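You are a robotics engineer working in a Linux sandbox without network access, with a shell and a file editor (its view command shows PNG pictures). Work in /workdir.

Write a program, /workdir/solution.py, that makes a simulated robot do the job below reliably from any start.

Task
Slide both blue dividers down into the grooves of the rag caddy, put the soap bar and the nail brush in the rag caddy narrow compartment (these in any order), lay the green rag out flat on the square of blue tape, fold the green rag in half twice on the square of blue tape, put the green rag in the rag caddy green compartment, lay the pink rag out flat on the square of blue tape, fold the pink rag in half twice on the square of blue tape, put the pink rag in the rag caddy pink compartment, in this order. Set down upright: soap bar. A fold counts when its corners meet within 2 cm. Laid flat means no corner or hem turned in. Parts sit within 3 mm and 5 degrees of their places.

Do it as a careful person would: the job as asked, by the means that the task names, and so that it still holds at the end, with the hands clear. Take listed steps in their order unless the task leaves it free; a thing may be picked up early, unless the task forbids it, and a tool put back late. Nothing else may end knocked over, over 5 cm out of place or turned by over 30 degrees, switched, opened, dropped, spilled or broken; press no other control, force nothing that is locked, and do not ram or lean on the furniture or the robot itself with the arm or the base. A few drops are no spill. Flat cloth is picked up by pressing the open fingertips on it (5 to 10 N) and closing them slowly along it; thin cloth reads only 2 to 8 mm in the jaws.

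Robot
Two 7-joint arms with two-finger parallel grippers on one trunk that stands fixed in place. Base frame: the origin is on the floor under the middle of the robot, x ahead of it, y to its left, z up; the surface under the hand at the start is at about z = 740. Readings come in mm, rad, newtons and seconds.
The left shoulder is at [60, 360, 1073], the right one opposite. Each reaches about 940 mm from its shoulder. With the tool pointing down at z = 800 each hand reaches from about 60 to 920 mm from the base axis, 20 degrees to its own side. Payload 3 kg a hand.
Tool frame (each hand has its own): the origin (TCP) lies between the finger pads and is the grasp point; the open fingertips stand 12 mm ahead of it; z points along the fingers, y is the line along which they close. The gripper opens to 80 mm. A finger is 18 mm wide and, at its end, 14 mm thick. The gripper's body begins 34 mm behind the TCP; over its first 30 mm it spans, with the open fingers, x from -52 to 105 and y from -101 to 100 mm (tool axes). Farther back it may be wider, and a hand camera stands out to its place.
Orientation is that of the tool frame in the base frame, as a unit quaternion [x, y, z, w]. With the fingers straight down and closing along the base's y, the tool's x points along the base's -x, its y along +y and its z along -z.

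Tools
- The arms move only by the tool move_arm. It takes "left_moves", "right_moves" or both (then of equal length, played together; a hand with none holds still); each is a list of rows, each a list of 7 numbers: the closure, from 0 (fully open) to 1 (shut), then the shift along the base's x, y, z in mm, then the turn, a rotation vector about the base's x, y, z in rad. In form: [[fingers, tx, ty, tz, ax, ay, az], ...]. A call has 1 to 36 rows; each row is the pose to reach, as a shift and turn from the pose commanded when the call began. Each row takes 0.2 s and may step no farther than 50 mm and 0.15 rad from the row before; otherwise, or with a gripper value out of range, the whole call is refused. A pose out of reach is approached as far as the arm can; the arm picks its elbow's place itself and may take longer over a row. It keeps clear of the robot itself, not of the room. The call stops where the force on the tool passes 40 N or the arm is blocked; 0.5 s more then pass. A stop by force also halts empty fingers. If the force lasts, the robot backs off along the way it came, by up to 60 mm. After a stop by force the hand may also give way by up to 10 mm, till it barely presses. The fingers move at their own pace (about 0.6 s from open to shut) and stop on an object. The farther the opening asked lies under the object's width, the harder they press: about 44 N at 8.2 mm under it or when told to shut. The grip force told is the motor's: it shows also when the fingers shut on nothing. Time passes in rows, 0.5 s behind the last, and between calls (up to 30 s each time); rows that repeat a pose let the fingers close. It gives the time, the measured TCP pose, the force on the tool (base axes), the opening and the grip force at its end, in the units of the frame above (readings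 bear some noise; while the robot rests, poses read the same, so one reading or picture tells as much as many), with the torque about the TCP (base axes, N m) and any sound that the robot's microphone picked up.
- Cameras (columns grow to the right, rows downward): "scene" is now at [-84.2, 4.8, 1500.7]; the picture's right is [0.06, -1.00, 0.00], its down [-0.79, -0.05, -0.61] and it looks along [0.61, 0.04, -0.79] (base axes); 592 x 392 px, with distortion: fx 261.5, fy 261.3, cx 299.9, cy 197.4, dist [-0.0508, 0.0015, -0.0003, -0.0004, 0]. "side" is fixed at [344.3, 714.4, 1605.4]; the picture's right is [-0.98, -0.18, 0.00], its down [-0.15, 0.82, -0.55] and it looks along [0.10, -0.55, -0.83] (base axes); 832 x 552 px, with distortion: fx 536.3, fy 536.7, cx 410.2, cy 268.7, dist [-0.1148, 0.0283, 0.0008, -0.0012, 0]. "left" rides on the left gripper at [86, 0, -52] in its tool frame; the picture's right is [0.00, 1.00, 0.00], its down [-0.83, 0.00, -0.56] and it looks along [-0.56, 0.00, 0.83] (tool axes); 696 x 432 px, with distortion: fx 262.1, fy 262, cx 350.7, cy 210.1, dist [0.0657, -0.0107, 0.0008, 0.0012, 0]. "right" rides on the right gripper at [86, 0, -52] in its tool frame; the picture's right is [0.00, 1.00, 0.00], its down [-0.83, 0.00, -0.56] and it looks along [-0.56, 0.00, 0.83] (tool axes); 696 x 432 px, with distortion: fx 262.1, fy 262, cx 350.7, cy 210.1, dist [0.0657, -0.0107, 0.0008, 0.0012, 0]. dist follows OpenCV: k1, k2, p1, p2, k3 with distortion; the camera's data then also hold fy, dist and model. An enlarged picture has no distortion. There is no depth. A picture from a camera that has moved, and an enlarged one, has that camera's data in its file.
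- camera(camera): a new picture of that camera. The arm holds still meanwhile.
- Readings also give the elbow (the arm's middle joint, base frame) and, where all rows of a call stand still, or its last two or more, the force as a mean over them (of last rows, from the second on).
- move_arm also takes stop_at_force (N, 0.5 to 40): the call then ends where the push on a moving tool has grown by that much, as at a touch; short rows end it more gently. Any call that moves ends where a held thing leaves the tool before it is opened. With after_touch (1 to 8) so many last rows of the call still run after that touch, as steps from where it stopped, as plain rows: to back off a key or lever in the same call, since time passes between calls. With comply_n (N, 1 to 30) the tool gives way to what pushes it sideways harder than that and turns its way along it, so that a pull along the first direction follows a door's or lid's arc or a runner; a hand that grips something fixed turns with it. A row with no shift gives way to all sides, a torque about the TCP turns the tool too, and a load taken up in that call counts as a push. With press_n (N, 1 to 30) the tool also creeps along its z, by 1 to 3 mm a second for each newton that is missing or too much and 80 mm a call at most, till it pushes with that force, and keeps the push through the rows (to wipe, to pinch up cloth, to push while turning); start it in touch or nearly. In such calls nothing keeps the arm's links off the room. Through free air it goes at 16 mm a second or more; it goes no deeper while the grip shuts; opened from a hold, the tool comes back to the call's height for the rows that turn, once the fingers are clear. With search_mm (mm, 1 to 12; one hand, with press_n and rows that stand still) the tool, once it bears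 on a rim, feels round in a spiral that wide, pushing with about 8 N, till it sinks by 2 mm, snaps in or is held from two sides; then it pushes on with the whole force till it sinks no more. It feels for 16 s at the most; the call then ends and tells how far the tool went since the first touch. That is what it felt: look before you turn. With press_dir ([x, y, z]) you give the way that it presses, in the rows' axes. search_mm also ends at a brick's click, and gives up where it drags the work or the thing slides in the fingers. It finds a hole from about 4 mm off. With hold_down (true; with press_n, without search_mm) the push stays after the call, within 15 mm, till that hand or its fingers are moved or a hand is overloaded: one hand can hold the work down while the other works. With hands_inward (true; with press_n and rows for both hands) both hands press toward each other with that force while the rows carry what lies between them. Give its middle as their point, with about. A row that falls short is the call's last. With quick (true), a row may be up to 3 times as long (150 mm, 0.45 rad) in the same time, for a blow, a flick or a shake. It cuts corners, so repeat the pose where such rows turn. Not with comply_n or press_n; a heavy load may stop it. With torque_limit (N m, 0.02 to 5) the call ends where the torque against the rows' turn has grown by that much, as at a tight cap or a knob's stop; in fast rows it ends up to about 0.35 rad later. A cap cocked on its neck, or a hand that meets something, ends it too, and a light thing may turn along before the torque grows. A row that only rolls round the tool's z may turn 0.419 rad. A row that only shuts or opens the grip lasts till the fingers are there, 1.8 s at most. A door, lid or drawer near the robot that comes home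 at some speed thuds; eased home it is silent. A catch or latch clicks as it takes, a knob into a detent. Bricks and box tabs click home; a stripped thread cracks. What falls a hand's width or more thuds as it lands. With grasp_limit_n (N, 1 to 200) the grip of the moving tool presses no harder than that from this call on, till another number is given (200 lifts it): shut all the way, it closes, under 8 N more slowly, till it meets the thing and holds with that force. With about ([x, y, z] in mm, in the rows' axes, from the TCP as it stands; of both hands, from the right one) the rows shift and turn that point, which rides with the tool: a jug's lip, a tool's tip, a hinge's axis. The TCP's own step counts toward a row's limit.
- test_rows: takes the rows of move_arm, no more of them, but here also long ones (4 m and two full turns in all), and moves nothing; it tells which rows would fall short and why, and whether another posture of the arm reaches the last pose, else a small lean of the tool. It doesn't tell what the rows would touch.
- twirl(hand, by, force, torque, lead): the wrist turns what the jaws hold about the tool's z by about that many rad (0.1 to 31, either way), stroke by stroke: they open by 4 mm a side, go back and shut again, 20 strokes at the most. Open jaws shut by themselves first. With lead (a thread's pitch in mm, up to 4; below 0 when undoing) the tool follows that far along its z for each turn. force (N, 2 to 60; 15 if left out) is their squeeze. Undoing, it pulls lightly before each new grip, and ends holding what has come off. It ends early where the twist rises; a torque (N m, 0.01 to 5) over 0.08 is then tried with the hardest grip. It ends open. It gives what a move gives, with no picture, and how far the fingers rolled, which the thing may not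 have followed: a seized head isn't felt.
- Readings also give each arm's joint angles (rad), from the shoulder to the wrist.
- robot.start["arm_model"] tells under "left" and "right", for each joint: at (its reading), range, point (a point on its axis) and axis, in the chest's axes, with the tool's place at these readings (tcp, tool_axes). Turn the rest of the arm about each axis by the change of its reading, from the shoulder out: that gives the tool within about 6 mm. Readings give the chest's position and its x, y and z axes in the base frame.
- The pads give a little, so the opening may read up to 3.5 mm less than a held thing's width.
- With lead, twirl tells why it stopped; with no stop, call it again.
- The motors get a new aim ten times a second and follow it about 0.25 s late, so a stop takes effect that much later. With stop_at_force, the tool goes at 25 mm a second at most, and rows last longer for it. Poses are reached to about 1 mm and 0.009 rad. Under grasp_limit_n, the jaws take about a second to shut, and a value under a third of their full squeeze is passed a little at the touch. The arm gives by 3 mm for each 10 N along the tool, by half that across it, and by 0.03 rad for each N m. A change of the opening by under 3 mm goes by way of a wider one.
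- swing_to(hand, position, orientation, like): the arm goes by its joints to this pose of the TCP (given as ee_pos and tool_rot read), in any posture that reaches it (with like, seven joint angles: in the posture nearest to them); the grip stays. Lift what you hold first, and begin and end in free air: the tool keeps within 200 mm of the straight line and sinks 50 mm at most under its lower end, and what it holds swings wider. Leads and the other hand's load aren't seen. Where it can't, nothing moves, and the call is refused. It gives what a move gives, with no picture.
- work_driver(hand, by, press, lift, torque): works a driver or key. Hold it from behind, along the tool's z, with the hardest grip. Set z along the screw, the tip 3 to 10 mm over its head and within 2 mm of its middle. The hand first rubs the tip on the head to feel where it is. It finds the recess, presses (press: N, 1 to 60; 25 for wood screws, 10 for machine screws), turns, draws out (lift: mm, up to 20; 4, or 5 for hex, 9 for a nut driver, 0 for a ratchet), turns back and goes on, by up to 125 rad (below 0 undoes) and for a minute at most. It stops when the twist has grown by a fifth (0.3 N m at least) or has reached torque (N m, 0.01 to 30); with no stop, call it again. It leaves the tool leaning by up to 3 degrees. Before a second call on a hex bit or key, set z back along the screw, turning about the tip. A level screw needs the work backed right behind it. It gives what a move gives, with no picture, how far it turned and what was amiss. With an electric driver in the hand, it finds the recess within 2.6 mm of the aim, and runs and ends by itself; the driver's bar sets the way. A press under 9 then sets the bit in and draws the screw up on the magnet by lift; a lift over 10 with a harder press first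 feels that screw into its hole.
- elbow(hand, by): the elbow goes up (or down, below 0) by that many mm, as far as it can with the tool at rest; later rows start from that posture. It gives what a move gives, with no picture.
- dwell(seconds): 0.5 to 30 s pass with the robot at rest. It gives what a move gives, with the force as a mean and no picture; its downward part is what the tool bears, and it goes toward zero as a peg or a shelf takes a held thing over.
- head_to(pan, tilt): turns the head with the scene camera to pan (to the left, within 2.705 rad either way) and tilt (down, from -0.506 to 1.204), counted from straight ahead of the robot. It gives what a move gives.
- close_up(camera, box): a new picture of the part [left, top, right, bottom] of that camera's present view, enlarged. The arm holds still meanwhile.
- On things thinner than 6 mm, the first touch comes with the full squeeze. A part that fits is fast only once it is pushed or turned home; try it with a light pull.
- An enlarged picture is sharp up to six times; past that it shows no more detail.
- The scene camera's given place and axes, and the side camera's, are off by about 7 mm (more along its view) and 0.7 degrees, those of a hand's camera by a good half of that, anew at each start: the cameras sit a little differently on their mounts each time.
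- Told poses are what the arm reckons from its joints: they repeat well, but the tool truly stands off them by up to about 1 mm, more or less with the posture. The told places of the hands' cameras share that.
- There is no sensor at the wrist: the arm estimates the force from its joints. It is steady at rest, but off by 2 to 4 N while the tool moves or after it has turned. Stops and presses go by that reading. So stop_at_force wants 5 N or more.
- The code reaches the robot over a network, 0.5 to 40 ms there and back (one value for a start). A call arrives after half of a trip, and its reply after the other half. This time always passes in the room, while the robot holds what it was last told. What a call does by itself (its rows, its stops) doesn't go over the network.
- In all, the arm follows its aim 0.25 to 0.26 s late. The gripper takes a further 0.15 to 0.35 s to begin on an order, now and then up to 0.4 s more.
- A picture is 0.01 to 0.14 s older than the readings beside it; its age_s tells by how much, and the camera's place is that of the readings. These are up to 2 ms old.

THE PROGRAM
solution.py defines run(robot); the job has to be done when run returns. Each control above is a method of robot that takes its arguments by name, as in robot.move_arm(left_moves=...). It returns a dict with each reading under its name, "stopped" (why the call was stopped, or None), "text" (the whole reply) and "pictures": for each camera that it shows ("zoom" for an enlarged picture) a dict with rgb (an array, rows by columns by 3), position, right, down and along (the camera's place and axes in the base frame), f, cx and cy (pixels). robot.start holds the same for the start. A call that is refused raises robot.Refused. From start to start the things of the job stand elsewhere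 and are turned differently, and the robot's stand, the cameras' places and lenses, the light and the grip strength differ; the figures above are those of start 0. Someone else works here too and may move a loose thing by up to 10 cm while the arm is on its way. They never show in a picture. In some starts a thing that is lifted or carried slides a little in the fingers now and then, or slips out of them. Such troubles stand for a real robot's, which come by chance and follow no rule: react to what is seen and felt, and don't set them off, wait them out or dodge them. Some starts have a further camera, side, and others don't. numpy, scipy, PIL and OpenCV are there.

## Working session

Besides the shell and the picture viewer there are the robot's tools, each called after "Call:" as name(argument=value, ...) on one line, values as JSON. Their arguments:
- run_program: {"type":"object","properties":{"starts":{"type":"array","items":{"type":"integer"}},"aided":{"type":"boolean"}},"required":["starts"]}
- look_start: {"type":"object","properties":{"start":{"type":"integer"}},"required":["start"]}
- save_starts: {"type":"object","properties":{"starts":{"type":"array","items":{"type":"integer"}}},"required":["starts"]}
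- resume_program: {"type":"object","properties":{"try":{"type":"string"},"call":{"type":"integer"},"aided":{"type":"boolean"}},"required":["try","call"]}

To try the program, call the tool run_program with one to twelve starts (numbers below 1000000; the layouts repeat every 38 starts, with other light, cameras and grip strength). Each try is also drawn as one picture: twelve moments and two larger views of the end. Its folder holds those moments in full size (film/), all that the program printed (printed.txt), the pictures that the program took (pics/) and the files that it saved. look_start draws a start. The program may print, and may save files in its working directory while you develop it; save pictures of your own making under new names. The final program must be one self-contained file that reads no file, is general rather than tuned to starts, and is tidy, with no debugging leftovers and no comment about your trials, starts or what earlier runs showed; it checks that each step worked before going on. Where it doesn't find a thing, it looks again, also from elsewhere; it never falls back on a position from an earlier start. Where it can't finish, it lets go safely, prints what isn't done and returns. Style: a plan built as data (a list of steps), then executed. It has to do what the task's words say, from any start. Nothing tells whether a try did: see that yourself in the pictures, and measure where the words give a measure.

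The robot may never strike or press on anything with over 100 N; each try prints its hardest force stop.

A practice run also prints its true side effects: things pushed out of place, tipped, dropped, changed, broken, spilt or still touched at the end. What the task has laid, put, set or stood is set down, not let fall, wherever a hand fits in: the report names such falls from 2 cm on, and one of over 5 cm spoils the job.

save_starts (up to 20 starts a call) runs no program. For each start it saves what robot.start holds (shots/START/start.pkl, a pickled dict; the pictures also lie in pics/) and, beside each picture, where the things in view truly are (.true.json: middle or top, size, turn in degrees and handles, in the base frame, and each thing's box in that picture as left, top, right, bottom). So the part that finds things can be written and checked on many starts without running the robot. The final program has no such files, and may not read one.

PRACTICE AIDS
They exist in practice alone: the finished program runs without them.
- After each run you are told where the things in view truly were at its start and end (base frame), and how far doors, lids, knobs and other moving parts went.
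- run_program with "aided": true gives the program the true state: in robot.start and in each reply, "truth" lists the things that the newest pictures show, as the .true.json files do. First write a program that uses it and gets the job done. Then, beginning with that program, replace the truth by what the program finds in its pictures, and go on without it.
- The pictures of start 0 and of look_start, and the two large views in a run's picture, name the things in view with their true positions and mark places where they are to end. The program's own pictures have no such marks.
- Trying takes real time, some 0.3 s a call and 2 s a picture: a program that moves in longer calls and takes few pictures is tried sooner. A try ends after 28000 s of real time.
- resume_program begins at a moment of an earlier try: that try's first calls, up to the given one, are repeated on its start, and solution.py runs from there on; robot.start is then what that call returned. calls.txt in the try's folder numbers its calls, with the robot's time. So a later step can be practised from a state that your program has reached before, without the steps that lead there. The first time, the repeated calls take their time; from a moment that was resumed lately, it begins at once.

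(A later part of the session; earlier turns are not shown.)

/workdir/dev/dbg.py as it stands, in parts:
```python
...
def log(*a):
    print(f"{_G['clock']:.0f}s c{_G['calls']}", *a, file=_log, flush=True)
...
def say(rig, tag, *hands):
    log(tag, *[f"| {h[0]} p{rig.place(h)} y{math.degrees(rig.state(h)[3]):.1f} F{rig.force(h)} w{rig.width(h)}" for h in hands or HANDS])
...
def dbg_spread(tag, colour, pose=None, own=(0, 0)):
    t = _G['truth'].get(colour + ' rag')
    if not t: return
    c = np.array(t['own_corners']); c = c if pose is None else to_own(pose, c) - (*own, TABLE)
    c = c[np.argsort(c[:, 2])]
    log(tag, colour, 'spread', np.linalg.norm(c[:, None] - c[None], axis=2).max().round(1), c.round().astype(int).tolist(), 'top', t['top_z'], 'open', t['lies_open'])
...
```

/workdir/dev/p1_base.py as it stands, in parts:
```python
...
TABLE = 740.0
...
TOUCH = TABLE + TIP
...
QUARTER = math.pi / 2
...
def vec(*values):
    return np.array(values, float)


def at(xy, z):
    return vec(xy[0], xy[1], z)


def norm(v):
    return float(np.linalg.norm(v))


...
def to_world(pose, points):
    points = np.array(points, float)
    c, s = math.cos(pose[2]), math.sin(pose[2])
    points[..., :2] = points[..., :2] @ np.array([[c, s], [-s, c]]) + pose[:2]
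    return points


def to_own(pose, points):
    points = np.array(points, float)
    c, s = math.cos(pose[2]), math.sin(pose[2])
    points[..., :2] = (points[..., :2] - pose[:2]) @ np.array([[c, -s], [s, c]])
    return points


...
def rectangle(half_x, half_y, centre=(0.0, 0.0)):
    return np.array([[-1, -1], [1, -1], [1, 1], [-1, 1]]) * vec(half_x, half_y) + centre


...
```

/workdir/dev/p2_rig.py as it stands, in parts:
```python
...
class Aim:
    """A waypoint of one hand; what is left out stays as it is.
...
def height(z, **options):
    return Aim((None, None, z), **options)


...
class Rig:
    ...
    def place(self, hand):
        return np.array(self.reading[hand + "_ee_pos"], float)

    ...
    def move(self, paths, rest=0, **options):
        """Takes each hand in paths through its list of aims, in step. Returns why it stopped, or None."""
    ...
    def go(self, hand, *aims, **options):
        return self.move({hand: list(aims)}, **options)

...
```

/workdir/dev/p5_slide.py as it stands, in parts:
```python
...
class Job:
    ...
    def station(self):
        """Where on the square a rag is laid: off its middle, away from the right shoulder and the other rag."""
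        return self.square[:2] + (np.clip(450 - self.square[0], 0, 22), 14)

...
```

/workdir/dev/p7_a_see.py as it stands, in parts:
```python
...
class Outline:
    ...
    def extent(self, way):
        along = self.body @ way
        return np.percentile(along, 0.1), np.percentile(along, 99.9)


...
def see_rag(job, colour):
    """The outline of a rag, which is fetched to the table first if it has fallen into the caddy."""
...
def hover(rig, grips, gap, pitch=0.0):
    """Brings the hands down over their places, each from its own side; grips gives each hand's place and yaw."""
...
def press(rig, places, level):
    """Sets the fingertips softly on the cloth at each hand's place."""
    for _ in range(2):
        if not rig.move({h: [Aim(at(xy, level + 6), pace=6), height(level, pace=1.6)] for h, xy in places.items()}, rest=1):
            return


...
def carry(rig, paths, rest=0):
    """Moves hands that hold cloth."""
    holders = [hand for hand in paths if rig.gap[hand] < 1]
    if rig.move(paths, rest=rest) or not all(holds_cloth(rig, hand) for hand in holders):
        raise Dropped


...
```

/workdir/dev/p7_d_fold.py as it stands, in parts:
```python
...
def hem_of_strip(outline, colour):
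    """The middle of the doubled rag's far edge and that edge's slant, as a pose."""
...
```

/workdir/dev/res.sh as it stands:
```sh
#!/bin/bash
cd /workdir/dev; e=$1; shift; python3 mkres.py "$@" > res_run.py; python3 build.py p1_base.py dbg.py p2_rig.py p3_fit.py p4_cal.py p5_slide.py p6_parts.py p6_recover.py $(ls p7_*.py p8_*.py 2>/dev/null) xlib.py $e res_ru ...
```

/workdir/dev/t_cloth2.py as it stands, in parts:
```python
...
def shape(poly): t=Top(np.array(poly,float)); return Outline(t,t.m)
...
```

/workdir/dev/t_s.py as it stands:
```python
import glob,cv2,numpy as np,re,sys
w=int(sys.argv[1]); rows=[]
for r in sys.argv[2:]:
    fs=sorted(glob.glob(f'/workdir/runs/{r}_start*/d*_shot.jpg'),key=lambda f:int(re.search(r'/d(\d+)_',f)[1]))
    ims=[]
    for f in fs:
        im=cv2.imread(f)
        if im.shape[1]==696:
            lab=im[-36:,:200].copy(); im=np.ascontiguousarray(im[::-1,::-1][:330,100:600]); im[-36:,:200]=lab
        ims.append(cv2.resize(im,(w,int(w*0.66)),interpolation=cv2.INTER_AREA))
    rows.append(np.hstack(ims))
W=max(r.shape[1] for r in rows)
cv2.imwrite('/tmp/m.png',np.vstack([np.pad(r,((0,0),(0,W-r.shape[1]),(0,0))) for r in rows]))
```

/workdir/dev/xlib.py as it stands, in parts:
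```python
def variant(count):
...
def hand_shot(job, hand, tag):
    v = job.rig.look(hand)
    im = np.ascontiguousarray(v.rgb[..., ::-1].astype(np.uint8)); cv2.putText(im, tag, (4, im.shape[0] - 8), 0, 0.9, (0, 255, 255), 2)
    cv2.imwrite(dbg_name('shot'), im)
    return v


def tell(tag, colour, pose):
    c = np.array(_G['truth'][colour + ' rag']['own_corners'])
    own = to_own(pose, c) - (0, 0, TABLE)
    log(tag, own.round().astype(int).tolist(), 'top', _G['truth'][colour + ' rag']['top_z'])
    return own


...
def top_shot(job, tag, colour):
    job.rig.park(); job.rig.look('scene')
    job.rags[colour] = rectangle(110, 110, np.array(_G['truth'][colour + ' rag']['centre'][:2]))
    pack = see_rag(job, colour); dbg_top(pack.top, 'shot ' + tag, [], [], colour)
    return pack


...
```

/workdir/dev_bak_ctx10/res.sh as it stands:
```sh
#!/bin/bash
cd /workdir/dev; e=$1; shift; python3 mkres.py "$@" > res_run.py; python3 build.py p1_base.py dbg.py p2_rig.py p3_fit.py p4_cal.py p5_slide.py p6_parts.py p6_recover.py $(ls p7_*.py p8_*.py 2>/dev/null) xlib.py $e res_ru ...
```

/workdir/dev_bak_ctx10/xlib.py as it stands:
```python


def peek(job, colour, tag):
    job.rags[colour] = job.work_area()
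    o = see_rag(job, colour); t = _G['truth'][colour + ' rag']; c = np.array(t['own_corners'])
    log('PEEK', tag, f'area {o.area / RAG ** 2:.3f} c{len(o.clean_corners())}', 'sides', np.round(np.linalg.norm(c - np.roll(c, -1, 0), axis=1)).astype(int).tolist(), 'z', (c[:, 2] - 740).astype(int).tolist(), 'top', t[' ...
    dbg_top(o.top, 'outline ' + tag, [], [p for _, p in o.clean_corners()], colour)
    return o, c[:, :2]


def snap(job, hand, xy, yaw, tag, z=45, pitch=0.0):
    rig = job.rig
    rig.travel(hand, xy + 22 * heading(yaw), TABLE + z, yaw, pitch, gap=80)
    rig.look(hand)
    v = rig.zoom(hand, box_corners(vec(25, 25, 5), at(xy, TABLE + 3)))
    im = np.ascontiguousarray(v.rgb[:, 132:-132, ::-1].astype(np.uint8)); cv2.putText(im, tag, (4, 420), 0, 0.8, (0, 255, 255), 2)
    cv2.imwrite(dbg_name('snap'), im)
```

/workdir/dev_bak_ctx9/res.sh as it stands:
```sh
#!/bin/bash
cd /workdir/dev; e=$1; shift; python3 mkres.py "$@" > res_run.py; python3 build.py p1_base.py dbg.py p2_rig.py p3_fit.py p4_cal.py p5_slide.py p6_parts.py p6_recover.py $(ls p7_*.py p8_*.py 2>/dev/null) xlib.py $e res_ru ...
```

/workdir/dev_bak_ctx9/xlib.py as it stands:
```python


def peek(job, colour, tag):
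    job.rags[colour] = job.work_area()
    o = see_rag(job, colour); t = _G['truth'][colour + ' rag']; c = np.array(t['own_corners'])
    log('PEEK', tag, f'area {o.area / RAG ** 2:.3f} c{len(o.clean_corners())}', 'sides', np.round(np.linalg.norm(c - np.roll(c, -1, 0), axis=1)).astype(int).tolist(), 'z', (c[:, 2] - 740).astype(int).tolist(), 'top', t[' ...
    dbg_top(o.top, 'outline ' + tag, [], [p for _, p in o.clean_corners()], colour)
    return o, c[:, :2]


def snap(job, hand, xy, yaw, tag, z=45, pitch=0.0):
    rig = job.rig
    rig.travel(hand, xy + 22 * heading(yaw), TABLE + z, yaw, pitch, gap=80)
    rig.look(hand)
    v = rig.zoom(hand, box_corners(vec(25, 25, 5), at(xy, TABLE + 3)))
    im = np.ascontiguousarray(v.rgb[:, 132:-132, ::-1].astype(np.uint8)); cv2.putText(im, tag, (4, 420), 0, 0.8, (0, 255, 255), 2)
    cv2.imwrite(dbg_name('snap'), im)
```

View /tmp/m.png

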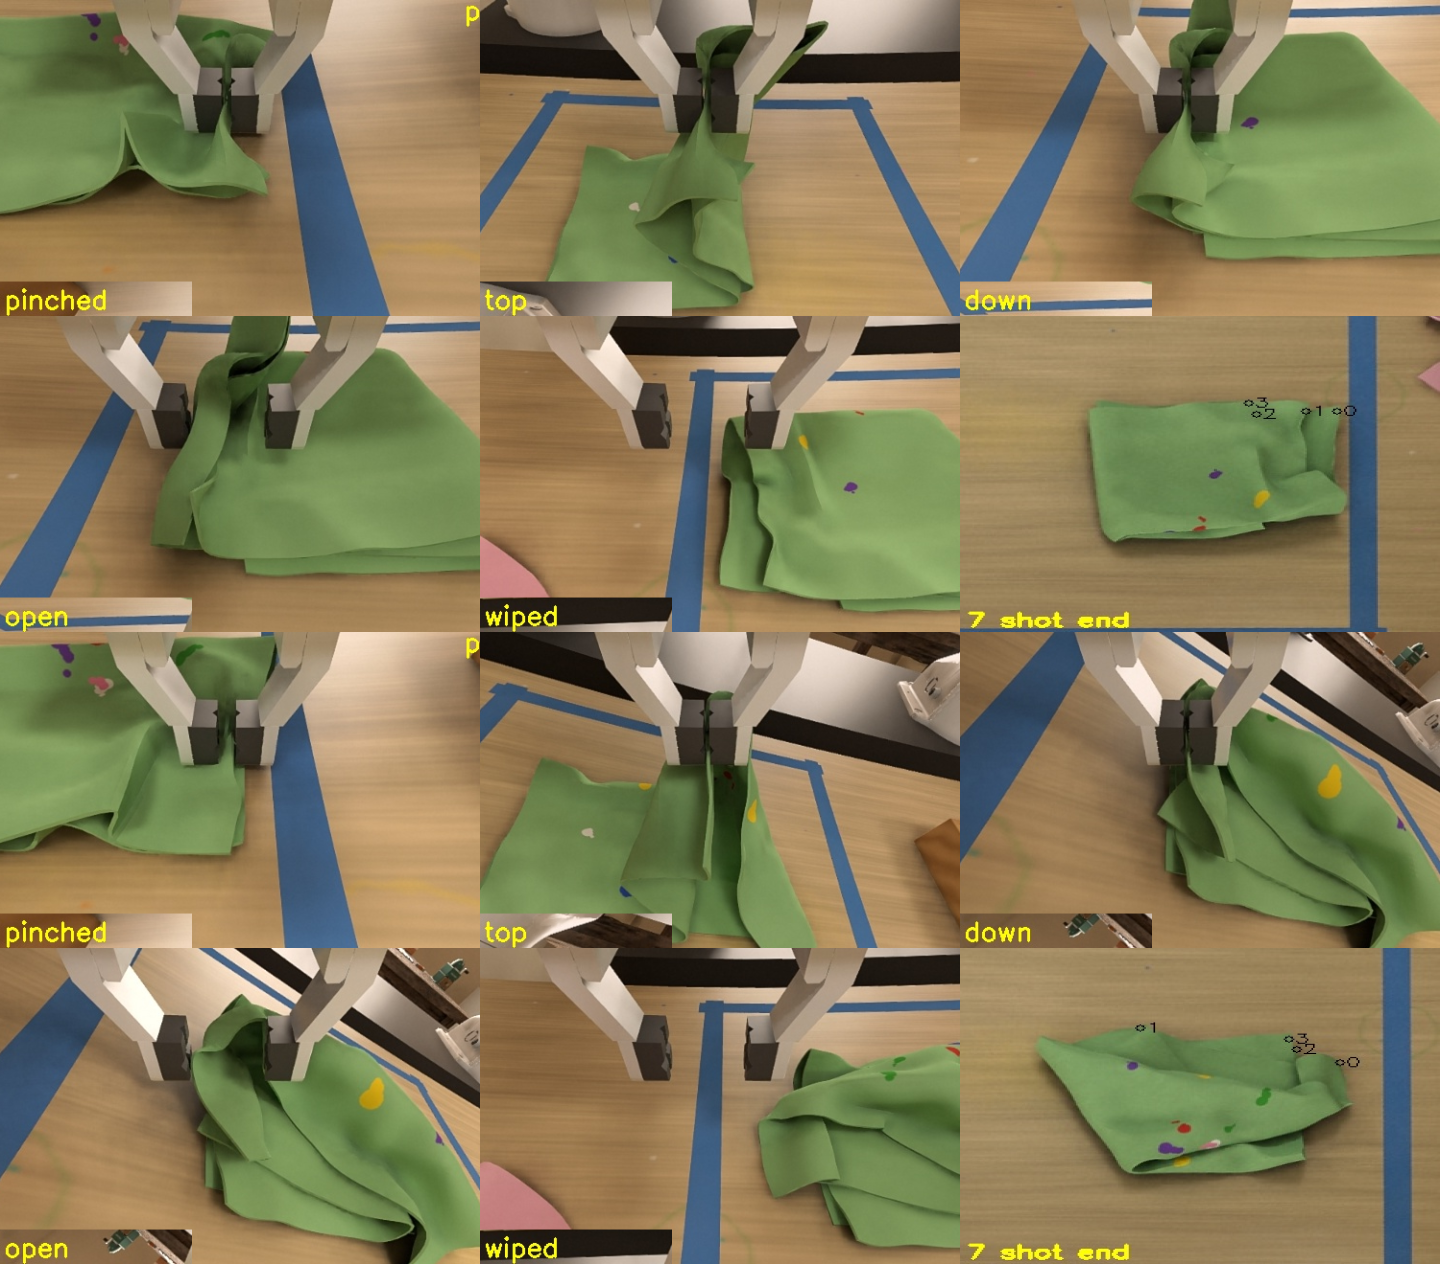

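```bash
cd /workdir/runs/062_start2; ls . pics film | head -60; python3 - <<'EOF'
import cv2,glob,numpy as np
fs=sorted(glob.glob('pics/*right.png'))
ims=[cv2.resize(cv2.imread(f)[::-1,::-1][20:330,190:520],None,fx=1.7,fy=1.7,interpolation=cv2.INTER_CUBIC) for f in fs[-5:]]
ims.append(np.zeros_like(ims[0]))
cv2.imwrite('/tmp/m.png',np.vstack([np.hstack(ims[:3]),np.hstack(ims[3:])]))
EOF
```

```text
.:
arms.txt
calls.txt
d01_strip.jpg
d01_strip.pkl
d02_shot.jpg
d03_shot.jpg
d04_shot.jpg
d05_shot.jpg
d06_shot.jpg
d07_shot.jpg
film
film.png
log.txt
pics
printed.txt
solution.py
states.pkl

film:
00_338s.png
01_338s.png
02_338s.png
03_338s.png
04_338s.png
05_359s.png
06_359s.png
07_369s.png
08_369s.png
09_369s.png
10_369s.png
11_369s.png

pics:
213_zoom.json
213_zoom.png
214_scene.json
214_scene.png
215_zoom.json
215_zoom.png
222_right.json
222_right.png
224_right.json
224_right.png
227_right.json
227_right.png
229_right.json
229_right.png
231_right.json
231_right.png
233_scene.json
233_scene.png
234_zoom.json
234_zoom.png
```

View /tmp/m.png

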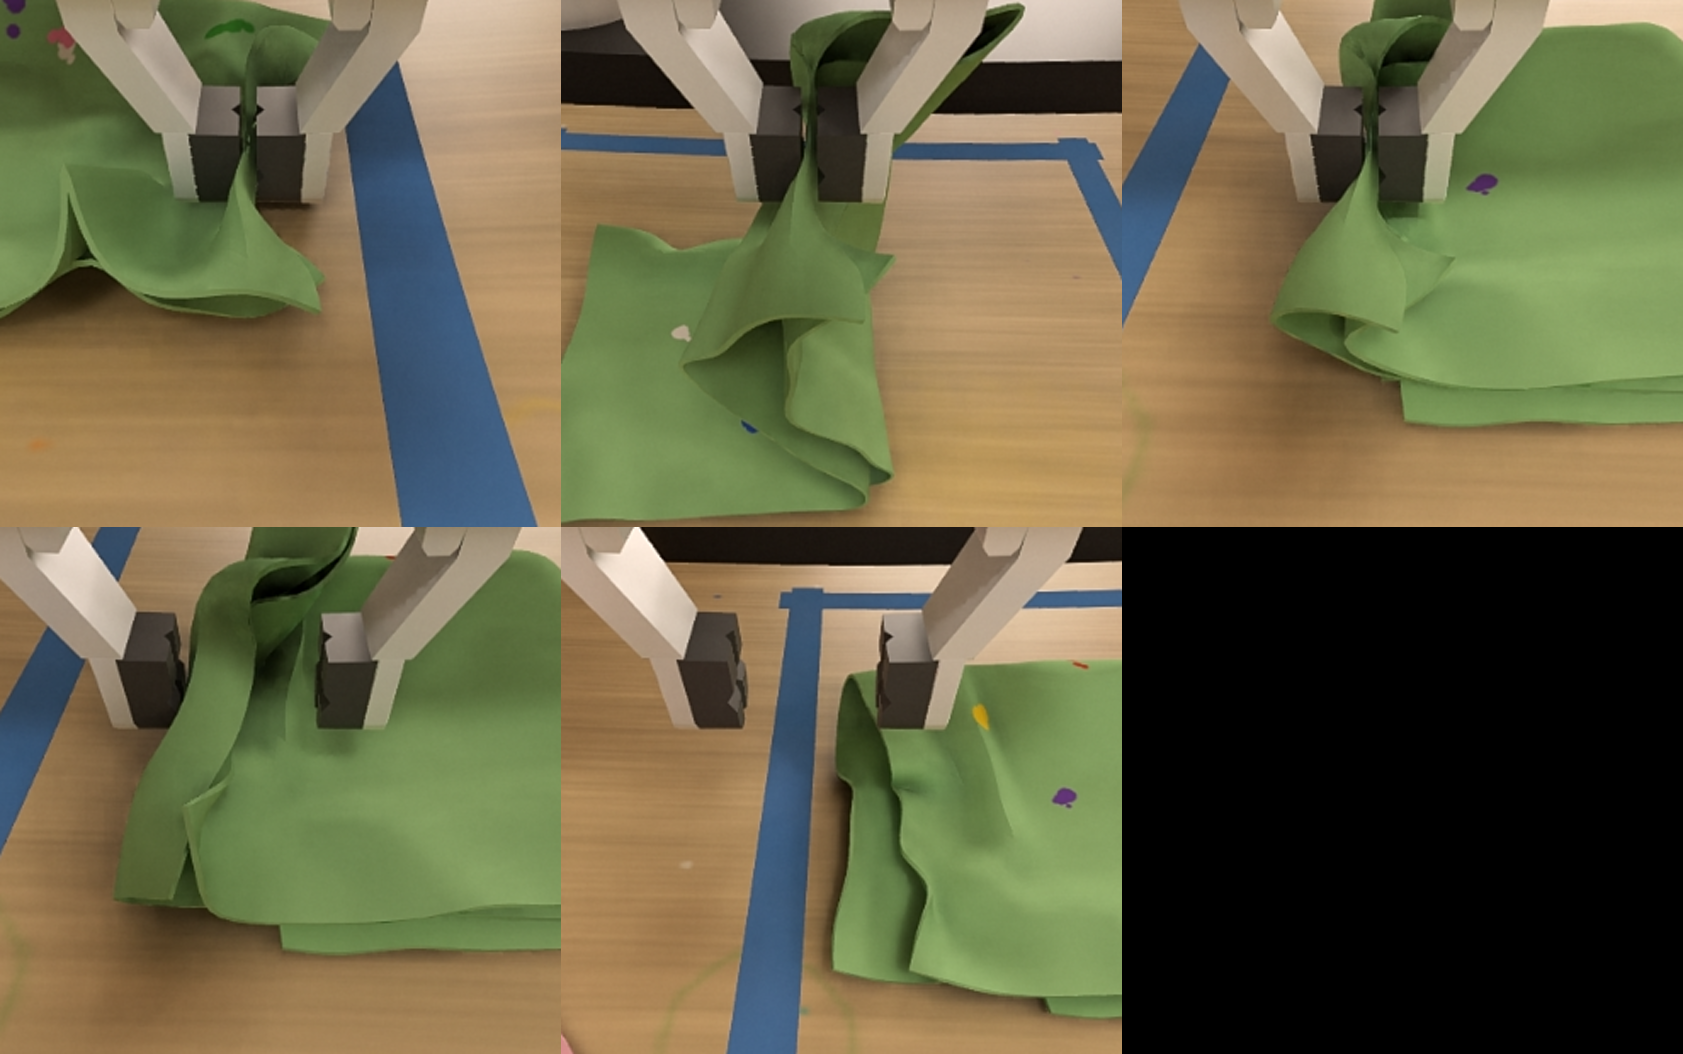

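```bash
cd /workdir/dev; cat >> xlib.py <<'EOF'


def over2(job, colour, at_x=-38, inside=34, gap=48, still=1.0, slack=6, beyond=4, push=0.5, wipe=(30, 55), dent=True):
    rig, hem = job.rig, hem_of_strip(job.outline, colour)
    own = tell('strip', colour, hem)
    half = 131; a = np.argsort(own[:, 1])[:2]
    yaw = math.pi + hem[2]
    if dent:
        xy = to_world(hem, vec(-122, 0))
        hover(rig, {'right': (xy, yaw)}, 0)
        press(rig, {'right': xy}, TOUCH - 1)
        rig.go('right', height(TABLE + 45, pace=20))
    grip = vec(at_x, half - inside + gap / 2)
    xy = to_world(hem, grip)
    rig.go('right', Aim(at(xy, TABLE + 45), yaw, 0, 0.06, gap), rest=1)
    press(rig, {'right': xy}, TOUCH - push + 0.5); say(rig, 'pressed', 'right')
    grip[1] -= still * (gap / 2 - 2)
    rig.go('right', Aim(gap=gap - 4), Aim((*to_world(hem, grip), None), gap=0, rows=8), rest=2); say(rig, 'pinched', 'right')
    hand_shot(job, 'right', 'pinched'); own = tell('pinched', colour, hem)
    goal = own[a, :2].mean(axis=0) + (at_x + 4, inside + beyond)
    centre, R = (grip + goal) / 2, (grip - goal) / 2
    arc = lambda t: Aim(at(to_world(hem, centre + R * math.cos(t)), TOUCH + 10 + (norm(R) - slack) * math.sin(t)), roll=0, pace=20)
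    carry(rig, {'right': [arc(t) for t in np.linspace(0.3, QUARTER, 5)]}, rest=1)
    hand_shot(job, 'right', 'top'); tell('top', colour, hem)
    carry(rig, {'right': [arc(t) for t in np.linspace(QUARTER, math.pi - 0.06, 6)[1:]]}, rest=1)
    hand_shot(job, 'right', 'down'); tell('down', colour, hem); log('tcp', to_own(hem, rig.place('right')))
    rig.go('right', Aim(gap=wipe[0]), rest=1)
    tell('open', colour, hem)
    rig.go('right', Aim(rig.place('right') + (0, -wipe[1], 0), pace=8), height(TABLE + 70, roll=0), rest=1)
    hand_shot(job, 'right', 'wiped'); tell('wiped', colour, hem)
    dbg_spread('OVER', colour)
    top_shot(job, 'end', colour)
EOF
cat > x2.py <<'EOF'

def exp(job, tag):
    colour = 'green'
    options = [dict(), dict(at_x=-24), dict(still=0.0)][variant(3)]
    log('variant', options)
    job.rags[colour] = rectangle(90, 150, job.station()); job.outline = see_rag(job, colour)
    over2(job, colour, **options)
EOF
echo 0 > counter; ./res.sh x2.py 045:2:174
```

```text
2961 lines
```

Call:
resume_program(try="045_start2", call=174, aided=true)

```text
start 2: the program ran to its end; ended at 374 s after 19 calls; force stops 0; side effects: none; picture: runs/064_start2/film.png
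truly, at the start (base frame, mm): rag caddy middle [420.0, 228.0, 760.0], turned 179.0 degrees; divider middle [660.0, -221.0, 769.0], turned 40.0 degrees; divider middle [631.0, -188.0, 769.0], turned 40.0 degrees; soap bar middle [747.0, -119.0, 764.0], turned 130.0 degrees; rag caddy narrow compartment top [417.0, 54.0, 746.0], turned 179.0 degrees; nail brush middle [796.0, -77.0, 764.0], turned 130.0 degrees; green rag middle [353.0, -435.0, 758.0], its own corners [[291.0, -530.0, 741.0], [336.0, -447.0, 741.0], [355.0, -308.0, 741.0], [341.0, -489.0, 771.0]], 27% lying open; square of blue tape top [440.0, -140.0, 740.0], turned -90.0 degrees; rag caddy green compartment top [422.0, 337.0, 746.0], turned 179.0 degrees; pink rag middle [575.0, -434.0, 759.0], its own corners [[623.0, -445.0, 741.0], [584.0, -342.0, 750.0], [528.0, -341.0, 741.0], [549.0, -554.0, 741.0]], 34% lying open; rag caddy pink compartment top [419.0, 163.0, 746.0], turned 179.0 degrees; divider board middle [695.0, -163.0, 750.0], turned 40.0 degrees
truly, at the end (base frame, mm): rag caddy middle [459.0, 327.0, 760.0], turned 179.0 degrees; divider middle [799.0, -360.0, 769.0], turned 41.0 degrees; divider middle [771.0, -327.0, 769.0], turned 41.0 degrees; soap bar middle [887.0, -258.0, 764.0], turned 131.0 degrees; rag caddy narrow compartment top [457.0, 154.0, 746.0], turned 179.0 degrees; nail brush middle [935.0, -216.0, 764.0], turned 131.0 degrees; green rag middle [437.0, -194.0, 747.0], its own corners [[492.0, -265.0, 750.0], [481.0, -254.0, 759.0], [491.0, -259.0, 741.0], [499.0, -260.0, 748.0]], 25% lying open; square of blue tape top [440.0, -140.0, 740.0], turned -90.0 degrees; rag caddy green compartment top [460.0, 436.0, 746.0], turned 179.0 degrees; pink rag middle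 [575.0, -434.0, 759.0], its own corners [[623.0, -445.0, 741.0], [584.0, -342.0, 750.0], [528.0, -341.0, 741.0], [549.0, -554.0, 741.0]], 34% lying open; rag caddy pink compartment top [458.0, 263.0, 746.0], turned 179.0 degrees
```

Call:
resume_program(try="045_start2", call=174, aided=true)

```text
start 2: the program ran to its end; ended at 370 s after 19 calls; force stops 0; side effects: none; picture: runs/065_start2/film.png
truly, at the start (base frame, mm): rag caddy middle [420.0, 228.0, 760.0], turned 179.0 degrees; divider middle [660.0, -221.0, 769.0], turned 40.0 degrees; divider middle [631.0, -188.0, 769.0], turned 40.0 degrees; soap bar middle [747.0, -119.0, 764.0], turned 130.0 degrees; rag caddy narrow compartment top [417.0, 54.0, 746.0], turned 179.0 degrees; nail brush middle [796.0, -77.0, 764.0], turned 130.0 degrees; green rag middle [353.0, -435.0, 758.0], its own corners [[291.0, -530.0, 741.0], [336.0, -447.0, 741.0], [355.0, -308.0, 741.0], [341.0, -489.0, 771.0]], 27% lying open; square of blue tape top [440.0, -140.0, 740.0], turned -90.0 degrees; rag caddy green compartment top [422.0, 337.0, 746.0], turned 179.0 degrees; pink rag middle [575.0, -434.0, 759.0], its own corners [[623.0, -445.0, 741.0], [584.0, -342.0, 750.0], [528.0, -341.0, 741.0], [549.0, -554.0, 741.0]], 34% lying open; rag caddy pink compartment top [419.0, 163.0, 746.0], turned 179.0 degrees; divider board middle [695.0, -163.0, 750.0], turned 40.0 degrees
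truly, at the end (base frame, mm): rag caddy middle [459.0, 327.0, 760.0], turned 179.0 degrees; divider middle [799.0, -360.0, 769.0], turned 41.0 degrees; divider middle [771.0, -327.0, 769.0], turned 41.0 degrees; soap bar middle [887.0, -258.0, 764.0], turned 131.0 degrees; rag caddy narrow compartment top [457.0, 154.0, 746.0], turned 179.0 degrees; nail brush middle [935.0, -216.0, 764.0], turned 131.0 degrees; green rag middle [440.0, -192.0, 749.0], its own corners [[477.0, -279.0, 761.0], [477.0, -247.0, 748.0], [494.0, -256.0, 741.0], [502.0, -254.0, 751.0]], 26% lying open; square of blue tape top [440.0, -140.0, 740.0], turned -90.0 degrees; rag caddy green compartment top [460.0, 436.0, 746.0], turned 179.0 degrees; pink rag middle [575.0, -434.0, 759.0], its own corners [[623.0, -445.0, 741.0], [584.0, -342.0, 750.0], [528.0, -341.0, 741.0], [549.0, -554.0, 741.0]], 34% lying open; rag caddy pink compartment top [458.0, 263.0, 746.0], turned 179.0 degrees
```

Call:
resume_program(try="045_start2", call=174, aided=true)

```text
start 2: the program ran to its end; ended at 377 s after 19 calls; force stops 0; side effects: none; picture: runs/066_start2/film.png
truly, at the start (base frame, mm): rag caddy middle [420.0, 228.0, 760.0], turned 179.0 degrees; divider middle [660.0, -221.0, 769.0], turned 40.0 degrees; divider middle [631.0, -188.0, 769.0], turned 40.0 degrees; soap bar middle [747.0, -119.0, 764.0], turned 130.0 degrees; rag caddy narrow compartment top [417.0, 54.0, 746.0], turned 179.0 degrees; nail brush middle [796.0, -77.0, 764.0], turned 130.0 degrees; green rag middle [353.0, -435.0, 758.0], its own corners [[291.0, -530.0, 741.0], [336.0, -447.0, 741.0], [355.0, -308.0, 741.0], [341.0, -489.0, 771.0]], 27% lying open; square of blue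 tape top [440.0, -140.0, 740.0], turned -90.0 degrees; rag caddy green compartment top [422.0, 337.0, 746.0], turned 179.0 degrees; pink rag middle [575.0, -434.0, 759.0], its own corners [[623.0, -445.0, 741.0], [584.0, -342.0, 750.0], [528.0, -341.0, 741.0], [549.0, -554.0, 741.0]], 34% lying open; rag caddy pink compartment top [419.0, 163.0, 746.0], turned 179.0 degrees; divider board middle [695.0, -163.0, 750.0], turned 40.0 degrees
truly, at the end (base frame, mm): rag caddy middle [459.0, 327.0, 760.0], turned 179.0 degrees; divider middle [799.0, -360.0, 769.0], turned 41.0 degrees; divider middle [771.0, -327.0, 769.0], turned 41.0 degrees; soap bar middle [887.0, -258.0, 764.0], turned 131.0 degrees; rag caddy narrow compartment top [457.0, 154.0, 746.0], turned 179.0 degrees; nail brush middle [935.0, -216.0, 764.0], turned 131.0 degrees; green rag middle [446.0, -179.0, 748.0], its own corners [[495.0, -254.0, 747.0], [477.0, -231.0, 761.0], [495.0, -248.0, 741.0], [506.0, -246.0, 745.0]], 25% lying open; square of blue tape top [440.0, -140.0, 740.0], turned -90.0 degrees; rag caddy green compartment top [460.0, 436.0, 746.0], turned 179.0 degrees; pink rag middle [575.0, -434.0, 759.0], its own corners [[623.0, -445.0, 741.0], [584.0, -342.0, 750.0], [528.0, -341.0, 741.0], [549.0, -554.0, 741.0]], 34% lying open; rag caddy pink compartment top [458.0, 263.0, 746.0], turned 179.0 degrees
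```

```bash
cd /workdir/dev; for r in 064 065 066; do cut -c1-150 ../runs/${r}_start2/log.txt | grep -vE "FOLD1|strip|done"; done; python3 t_s.py 380 064 065 066
```

```text
0s c1 variant {}
352s c7 pressed | r p[463.4  -8.4 754.4] y181.0 F[ 0.5 -1.9  5.7] w47.7
355s c8 pinched | r p[464.1 -30.  754.4] y181.3 F[1.7 0.3 4.1] w3.4
355s c9 pinched [[-5, 106, 11], [-15, 105, 1], [-15, -128, 1], [-7, -129, 9]] top 762.0
358s c11 top [[-9, 9, 106], [-19, 10, 96], [-15, -129, 1], [-8, -130, 8]] top 861.0
360s c13 down [[-11, -86, 24], [-21, -87, 15], [-15, -130, 1], [-8, -131, 9]] top 786.0
360s c13 tcp [-45.1 -91.2 767.5]
366s c14 open [[-13, -97, 38], [-25, -92, 34], [-16, -130, 1], [-8, -131, 8]] top 784.0
368s c16 wiped [[-15, -136, 10], [-26, -125, 19], [-16, -130, 1], [-8, -131, 8]] top 784.0
368s c16 OVER green spread 21.9 [[491, -259, 741], [499, -260, 748], [492, -265, 750], [481, -254, 759]] top 784.0 open 0.25
0s c1 variant {'at_x': -24}
352s c7 pressed | r p[478.   -7.9 754.1] y181.4 F[-0.7 -3.5  8.4] w47.5
355s c8 pinched | r p[477.7 -28.4 754.6] y181.5 F[1.5 0.7 5.6] w6.1
355s c9 pinched [[-13, 102, 25], [-18, 102, 10], [-13, -126, 1], [-4, -126, 8]] top 765.0
358s c11 top [[-15, 6, 118], [-21, 5, 103], [-13, -126, 1], [-4, -126, 8]] top 858.0
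360s c13 down [[-17, -86, 37], [-22, -87, 23], [-13, -126, 1], [-5, -125, 12]] top 786.0
360s c13 tcp [-28.8 -87.8 766.4]
362s c14 open [[-10, -84, 32], [-24, -80, 22], [-14, -127, 1], [-5, -125, 11]] top 786.0
364s c16 wiped [[-31, -150, 21], [-30, -118, 8], [-13, -127, 1], [-5, -125, 11]] top 786.0
364s c16 OVER green spread 36.7 [[494, -256, 741], [477, -247, 748], [502, -254, 751], [477, -279, 761]] top 786.0 open 0.26
0s c1 variant {'still': 0.0}
352s c7 pressed | r p[463.5  -8.6 754.4] y181.3 F[ 0.4 -2.3  4.8] w47.9
361s c8 pinched | r p[463.6  -8.3 754.4] y181.3 F[ 0.3 -0.2  5.2] w3.4
361s c9 pinched [[-7, 131, 13], [-19, 129, 2], [-10, -117, 1], [0, -116, 8]] top 764.0
364s c11 top [[-7, 29, 112], [-19, 30, 102], [-11, -118, 1], [-1, -116, 8]] top 859.0
367s c13 down [[-8, -71, 24], [-20, -70, 15], [-12, -119, 1], [-2, -118, 9]] top 781.0
367s c13 tcp [-39.6 -78.3 767.2]
368s c14 open [[-4, -80, 38], [-22, -54, 15], [-12, -119, 1], [-2, -118, 8]] top 783.0
371s c16 wiped [[-12, -125, 7], [-30, -102, 21], [-12, -119, 1], [-1, -118, 5]] top 779.0
371s c16 OVER green spread 36.4 [[495, -248, 741], [506, -246, 745], [495, -254, 747], [477, -231, 761]] top 779.0 open 0.25
```

View /tmp/m.png

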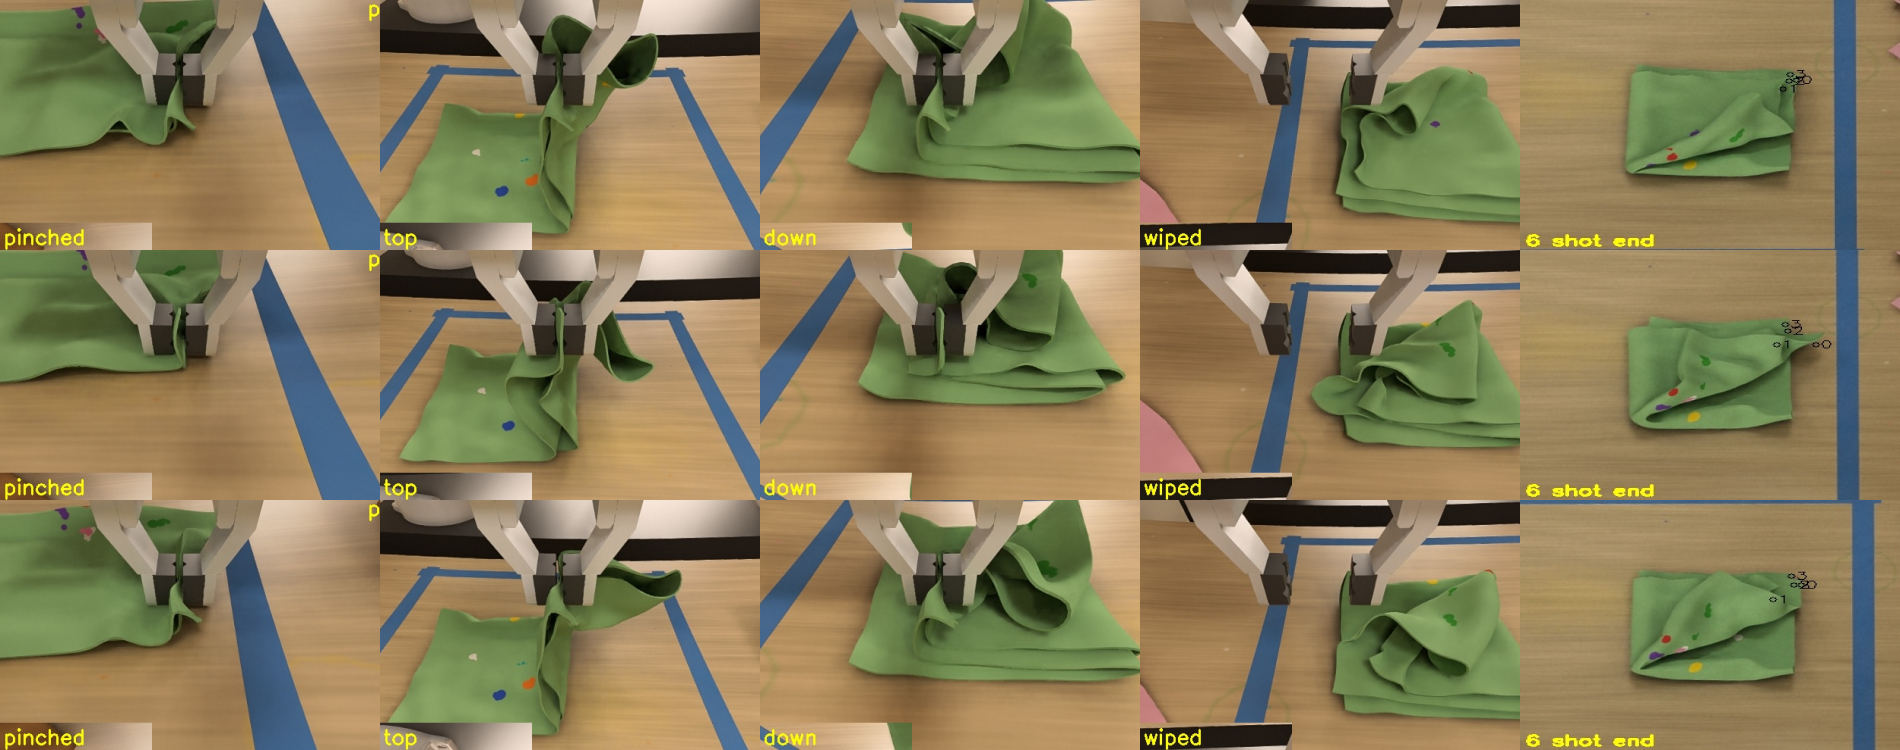

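```bash
cd /workdir/dev; cat >> xlib.py <<'EOF'


def pat(job, colour, widths=(124, 114), inset=24, both=True):
    rig = job.rig
    pack = top_shot(job, 'before', colour)
    x = pack.extent(vec(1, 0))[1] - inset - 4
    low, high = pack.extent(vec(0, 1))
    band = pack.body[np.abs(pack.body[:, 0] - x) < 14, 1]
    pose = vec(x + inset + 4, low, 0)
    tell('before', colour, pose); log('extent', np.ptp(pack.extent(vec(1, 0))).round(), round(high - low), np.ptp(band).round())
    yaws = {"left": 0.0, "right": math.pi}
    fence = band.max()
    rig.move({'left': [Aim((x, high + 54 + 50, TABLE + 190), 0, 0, 0, 80), Aim((x, high + 54 + 8, TABLE + 70)), height(TOUCH + 6, pace=25), height(TOUCH - 0.3, pace=3)],
              'right': [Aim((x, low - 54 - 50, TABLE + 190), math.pi, 0, 0, 80), Aim((x, low - 54 - 8, TABLE + 70)), height(TOUCH + 6, pace=25), height(TOUCH - 0.3, pace=3)]}, rest=1)
    say(rig, 'fence'); hand_shot(job, 'right', 'fence')
    for width in widths:
        rig.move({'left': [Aim((x, fence + 54, None), pace=5)], 'right': [Aim((x, fence - width - 54, None), pace=5)]}, rest=1)
        hand_shot(job, 'right', f'{width}'); tell(f'width {width}', colour, pose)
    say(rig, 'in')
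    rig.go('left', Aim((x, fence + 54 + 25, None), pace=8), height(TABLE + 70), rest=1)
    rig.go('right', Aim((x, fence - width - 54 - 25, None), pace=8), height(TABLE + 70), rest=1)
    hand_shot(job, 'right', 'freed'); tell('freed', colour, pose)
    top_shot(job, 'after', colour)
    dbg_spread('PATTED', colour)
EOF
cat > x2.py <<'EOF'

def exp(job, tag):
    pat(job, 'green')
EOF
./res.sh x2.py 057:2:187 051:2:186 055:2:186; grep -h "^18[5-7] " ../runs/05[157]_start2/calls.txt
```

```text
2981 lines
185 356.5 s move_arm
186 356.5 s camera
185 359.4 s move_arm
186 359.4 s camera
187 360.9 s move_arm
185 358.1 s move_arm
186 360.6 s move_arm
187 360.6 s camera
```

Call:
resume_program(try="057_start2", call=187, aided=true)

```text
start 2: the program ran to its end; ended at 388 s after 17 calls; force stops 1, the hardest at 40 N; side effects: none; picture: runs/067_start2/film.png
truly, at the start (base frame, mm): rag caddy middle [420.0, 228.0, 760.0], turned 179.0 degrees; divider middle [660.0, -221.0, 769.0], turned 40.0 degrees; divider middle [631.0, -188.0, 769.0], turned 40.0 degrees; soap bar middle [747.0, -119.0, 764.0], turned 130.0 degrees; rag caddy narrow compartment top [417.0, 54.0, 746.0], turned 179.0 degrees; nail brush middle [796.0, -77.0, 764.0], turned 130.0 degrees; green rag middle [353.0, -435.0, 758.0], its own corners [[291.0, -530.0, 741.0], [336.0, -447.0, 741.0], [355.0, -308.0, 741.0], [341.0, -489.0, 771.0]], 27% lying open; square of blue tape top [440.0, -140.0, 740.0], turned -90.0 degrees; rag caddy green compartment top [422.0, 337.0, 746.0], turned 179.0 degrees; pink rag middle [575.0, -434.0, 759.0], its own corners [[623.0, -445.0, 741.0], [584.0, -342.0, 750.0], [528.0, -341.0, 741.0], [549.0, -554.0, 741.0]],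 34% lying open; rag caddy pink compartment top [419.0, 163.0, 746.0], turned 179.0 degrees; divider board middle [695.0, -163.0, 750.0], turned 40.0 degrees
truly, at the end (base frame, mm): rag caddy middle [459.0, 327.0, 760.0], turned 179.0 degrees; divider middle [799.0, -360.0, 769.0], turned 41.0 degrees; divider middle [771.0, -327.0, 769.0], turned 41.0 degrees; soap bar middle [887.0, -258.0, 764.0], turned 131.0 degrees; rag caddy narrow compartment top [457.0, 154.0, 746.0], turned 179.0 degrees; nail brush middle [935.0, -216.0, 764.0], turned 131.0 degrees; green rag middle [433.0, -65.0, 748.0], its own corners [[498.0, -120.0, 741.0], [490.0, -124.0, 741.0], [477.0, -140.0, 741.0], [483.0, -137.0, 753.0]], 24% lying open; square of blue tape top [440.0, -140.0, 740.0], turned -90.0 degrees; rag caddy green compartment top [460.0, 436.0, 746.0], turned 179.0 degrees; pink rag middle [575.0, -434.0, 759.0], its own corners [[623.0, -445.0, 741.0], [584.0, -342.0, 750.0], [528.0, -341.0, 741.0], [549.0, -554.0, 741.0]], 34% lying open; rag caddy pink compartment top [458.0, 263.0, 746.0], turned 179.0 degrees
```

Call:
resume_program(try="051_start2", call=186, aided=true)

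```text
start 2: the program ran to its end; ended at 381 s after 16 calls; force stops 1, the hardest at 40 N; side effects: none; picture: runs/068_start2/film.png
truly, at the start (base frame, mm): rag caddy middle [420.0, 228.0, 760.0], turned 179.0 degrees; divider middle [660.0, -221.0, 769.0], turned 40.0 degrees; divider middle [631.0, -188.0, 769.0], turned 40.0 degrees; soap bar middle [747.0, -119.0, 764.0], turned 130.0 degrees; rag caddy narrow compartment top [417.0, 54.0, 746.0], turned 179.0 degrees; nail brush middle [796.0, -77.0, 764.0], turned 130.0 degrees; green rag middle [353.0, -435.0, 758.0], its own corners [[291.0, -530.0, 741.0], [336.0, -447.0, 741.0], [355.0, -308.0, 741.0], [341.0, -489.0, 771.0]], 27% lying open; square of blue tape top [440.0, -140.0, 740.0], turned -90.0 degrees; rag caddy green compartment top [422.0, 337.0, 746.0], turned 179.0 degrees; pink rag middle [575.0, -434.0, 759.0], its own corners [[623.0, -445.0, 741.0], [584.0, -342.0, 750.0], [528.0, -341.0, 741.0], [549.0, -554.0, 741.0]], 34% lying open; rag caddy pink compartment top [419.0, 163.0, 746.0], turned 179.0 degrees; divider board middle [695.0, -163.0, 750.0], turned 40.0 degrees
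truly, at the end (base frame, mm): rag caddy middle [457.0, 345.0, 760.0], turned 180.0 degrees; divider middle [799.0, -360.0, 769.0], turned 41.0 degrees; divider middle [771.0, -327.0, 769.0], turned 41.0 degrees; soap bar middle [887.0, -258.0, 764.0], turned 131.0 degrees; rag caddy narrow compartment top [456.0, 172.0, 746.0], turned 180.0 degrees; nail brush middle [935.0, -216.0, 764.0], turned 131.0 degrees; green rag middle [438.0, -58.0, 748.0], its own corners [[515.0, -102.0, 741.0], [499.0, -115.0, 741.0], [494.0, -116.0, 745.0], [503.0, -116.0, 752.0]], 23% lying open; square of blue tape top [440.0, -140.0, 740.0], turned -90.0 degrees; rag caddy green compartment top [458.0, 454.0, 746.0], turned 180.0 degrees; pink rag middle [575.0, -434.0, 759.0], its own corners [[623.0, -445.0, 741.0], [584.0, -342.0, 750.0], [528.0, -341.0, 741.0], [549.0, -554.0, 741.0]], 34% lying open; rag caddy pink compartment top [457.0, 281.0, 746.0], turned 180.0 degrees
```

```bash
cd /workdir/dev; for r in 067 068; do cut -c1-150 ../runs/${r}_start2/log.txt | grep -vE "FOLD1|strip|done"; done; python3 t_s.py 480 067 068;  python3 -c "
import cv2,numpy as np
im=cv2.imread('/tmp/m.png'); h=im.shape[0]//2; w=im.shape[1]//2
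cv2.imwrite('/tmp/m.png', np.vstack([im[:h,:w],im[:h,w:2*w],im[h:,:w],im[h:,w:2*w]]))"
```

```text
368s c5 before [[-23, 21, 1], [-31, 16, 1], [-44, 0, 1], [-37, -1, 11]] top 779.0
368s c5 extent 156.0 136 129.0
375s c6 fence | l p[493.7  58.2 752.4] y-0.1 F[0.1 0.1 5.1] w80.0 | r p[ 493.1 -201.4  752.3] y180.0 F[ 2.1  1.2 -1.2] w80.0
377s c9 width 124 [[-23, 21, 1], [-31, 16, 1], [-44, 0, 1], [-37, 6, 11]] top 779.0
378s c11 width 114 [[-23, 21, 1], [-31, 16, 1], [-44, 0, 1], [-39, 14, 13]] top 779.0
378s c11 in | l p[492.5  41.4 752.8] y-0.1 F[-1.5  1.9  7.1] w80.0 | r p[ 493.3 -180.   752.2] y180.0 F[ 2.5 -0.8  1.7] w80.0
380s c12    STOP in row 4 (left hand): the force on the tool passed its limit at 40 
382s c14 freed [[-23, 20, 1], [-31, 16, 1], [-44, 0, 1], [-38, 3, 13]] top 779.0
388s c17 PATTED green spread 29.0 [[498, -120, 741], [490, -124, 741], [477, -140, 741], [483, -137, 753]] top 779.0 open 0.24
360s c4 before [[-2, 21, 1], [-18, 7, 1], [-23, 5, 5], [-15, 6, 13]] top 772.0
360s c4 extent 142.0 125 122.0
368s c5 fence | l p[489.3  62.6 752.5] y-0.1 F[-0.1  1.8  5.7] w79.8 | r p[ 489.3 -186.1  752.5] y180.2 F[1.4 0.2 3.2] w80.0
369s c7    STOP in row 3 (right hand): the force on the tool passed its limit at 40
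369s c8 width 124 [[-2, 21, 1], [-18, 7, 1], [-23, 5, 5], [-15, 6, 13]] top 772.0
371s c10 width 114 [[-2, 22, 1], [-19, 14, 1], [-23, 15, 10], [-15, 15, 16]] top 773.0
371s c10 in | l p[488.8  56.  752.8] y-0.0 F[-1.3  1.1  2.2] w80.0 | r p[ 489.2 -166.2  752.4] y180.3 F[ 2.9  0.9 -0.8] w80.0
375s c13 freed [[-2, 22, 1], [-18, 9, 1], [-23, 8, 5], [-14, 8, 12]] top 773.0
381s c16 PATTED green spread 25.6 [[515, -102, 741], [499, -115, 741], [494, -116, 745], [503, -116, 752]] top 773.0 open 0.23
```

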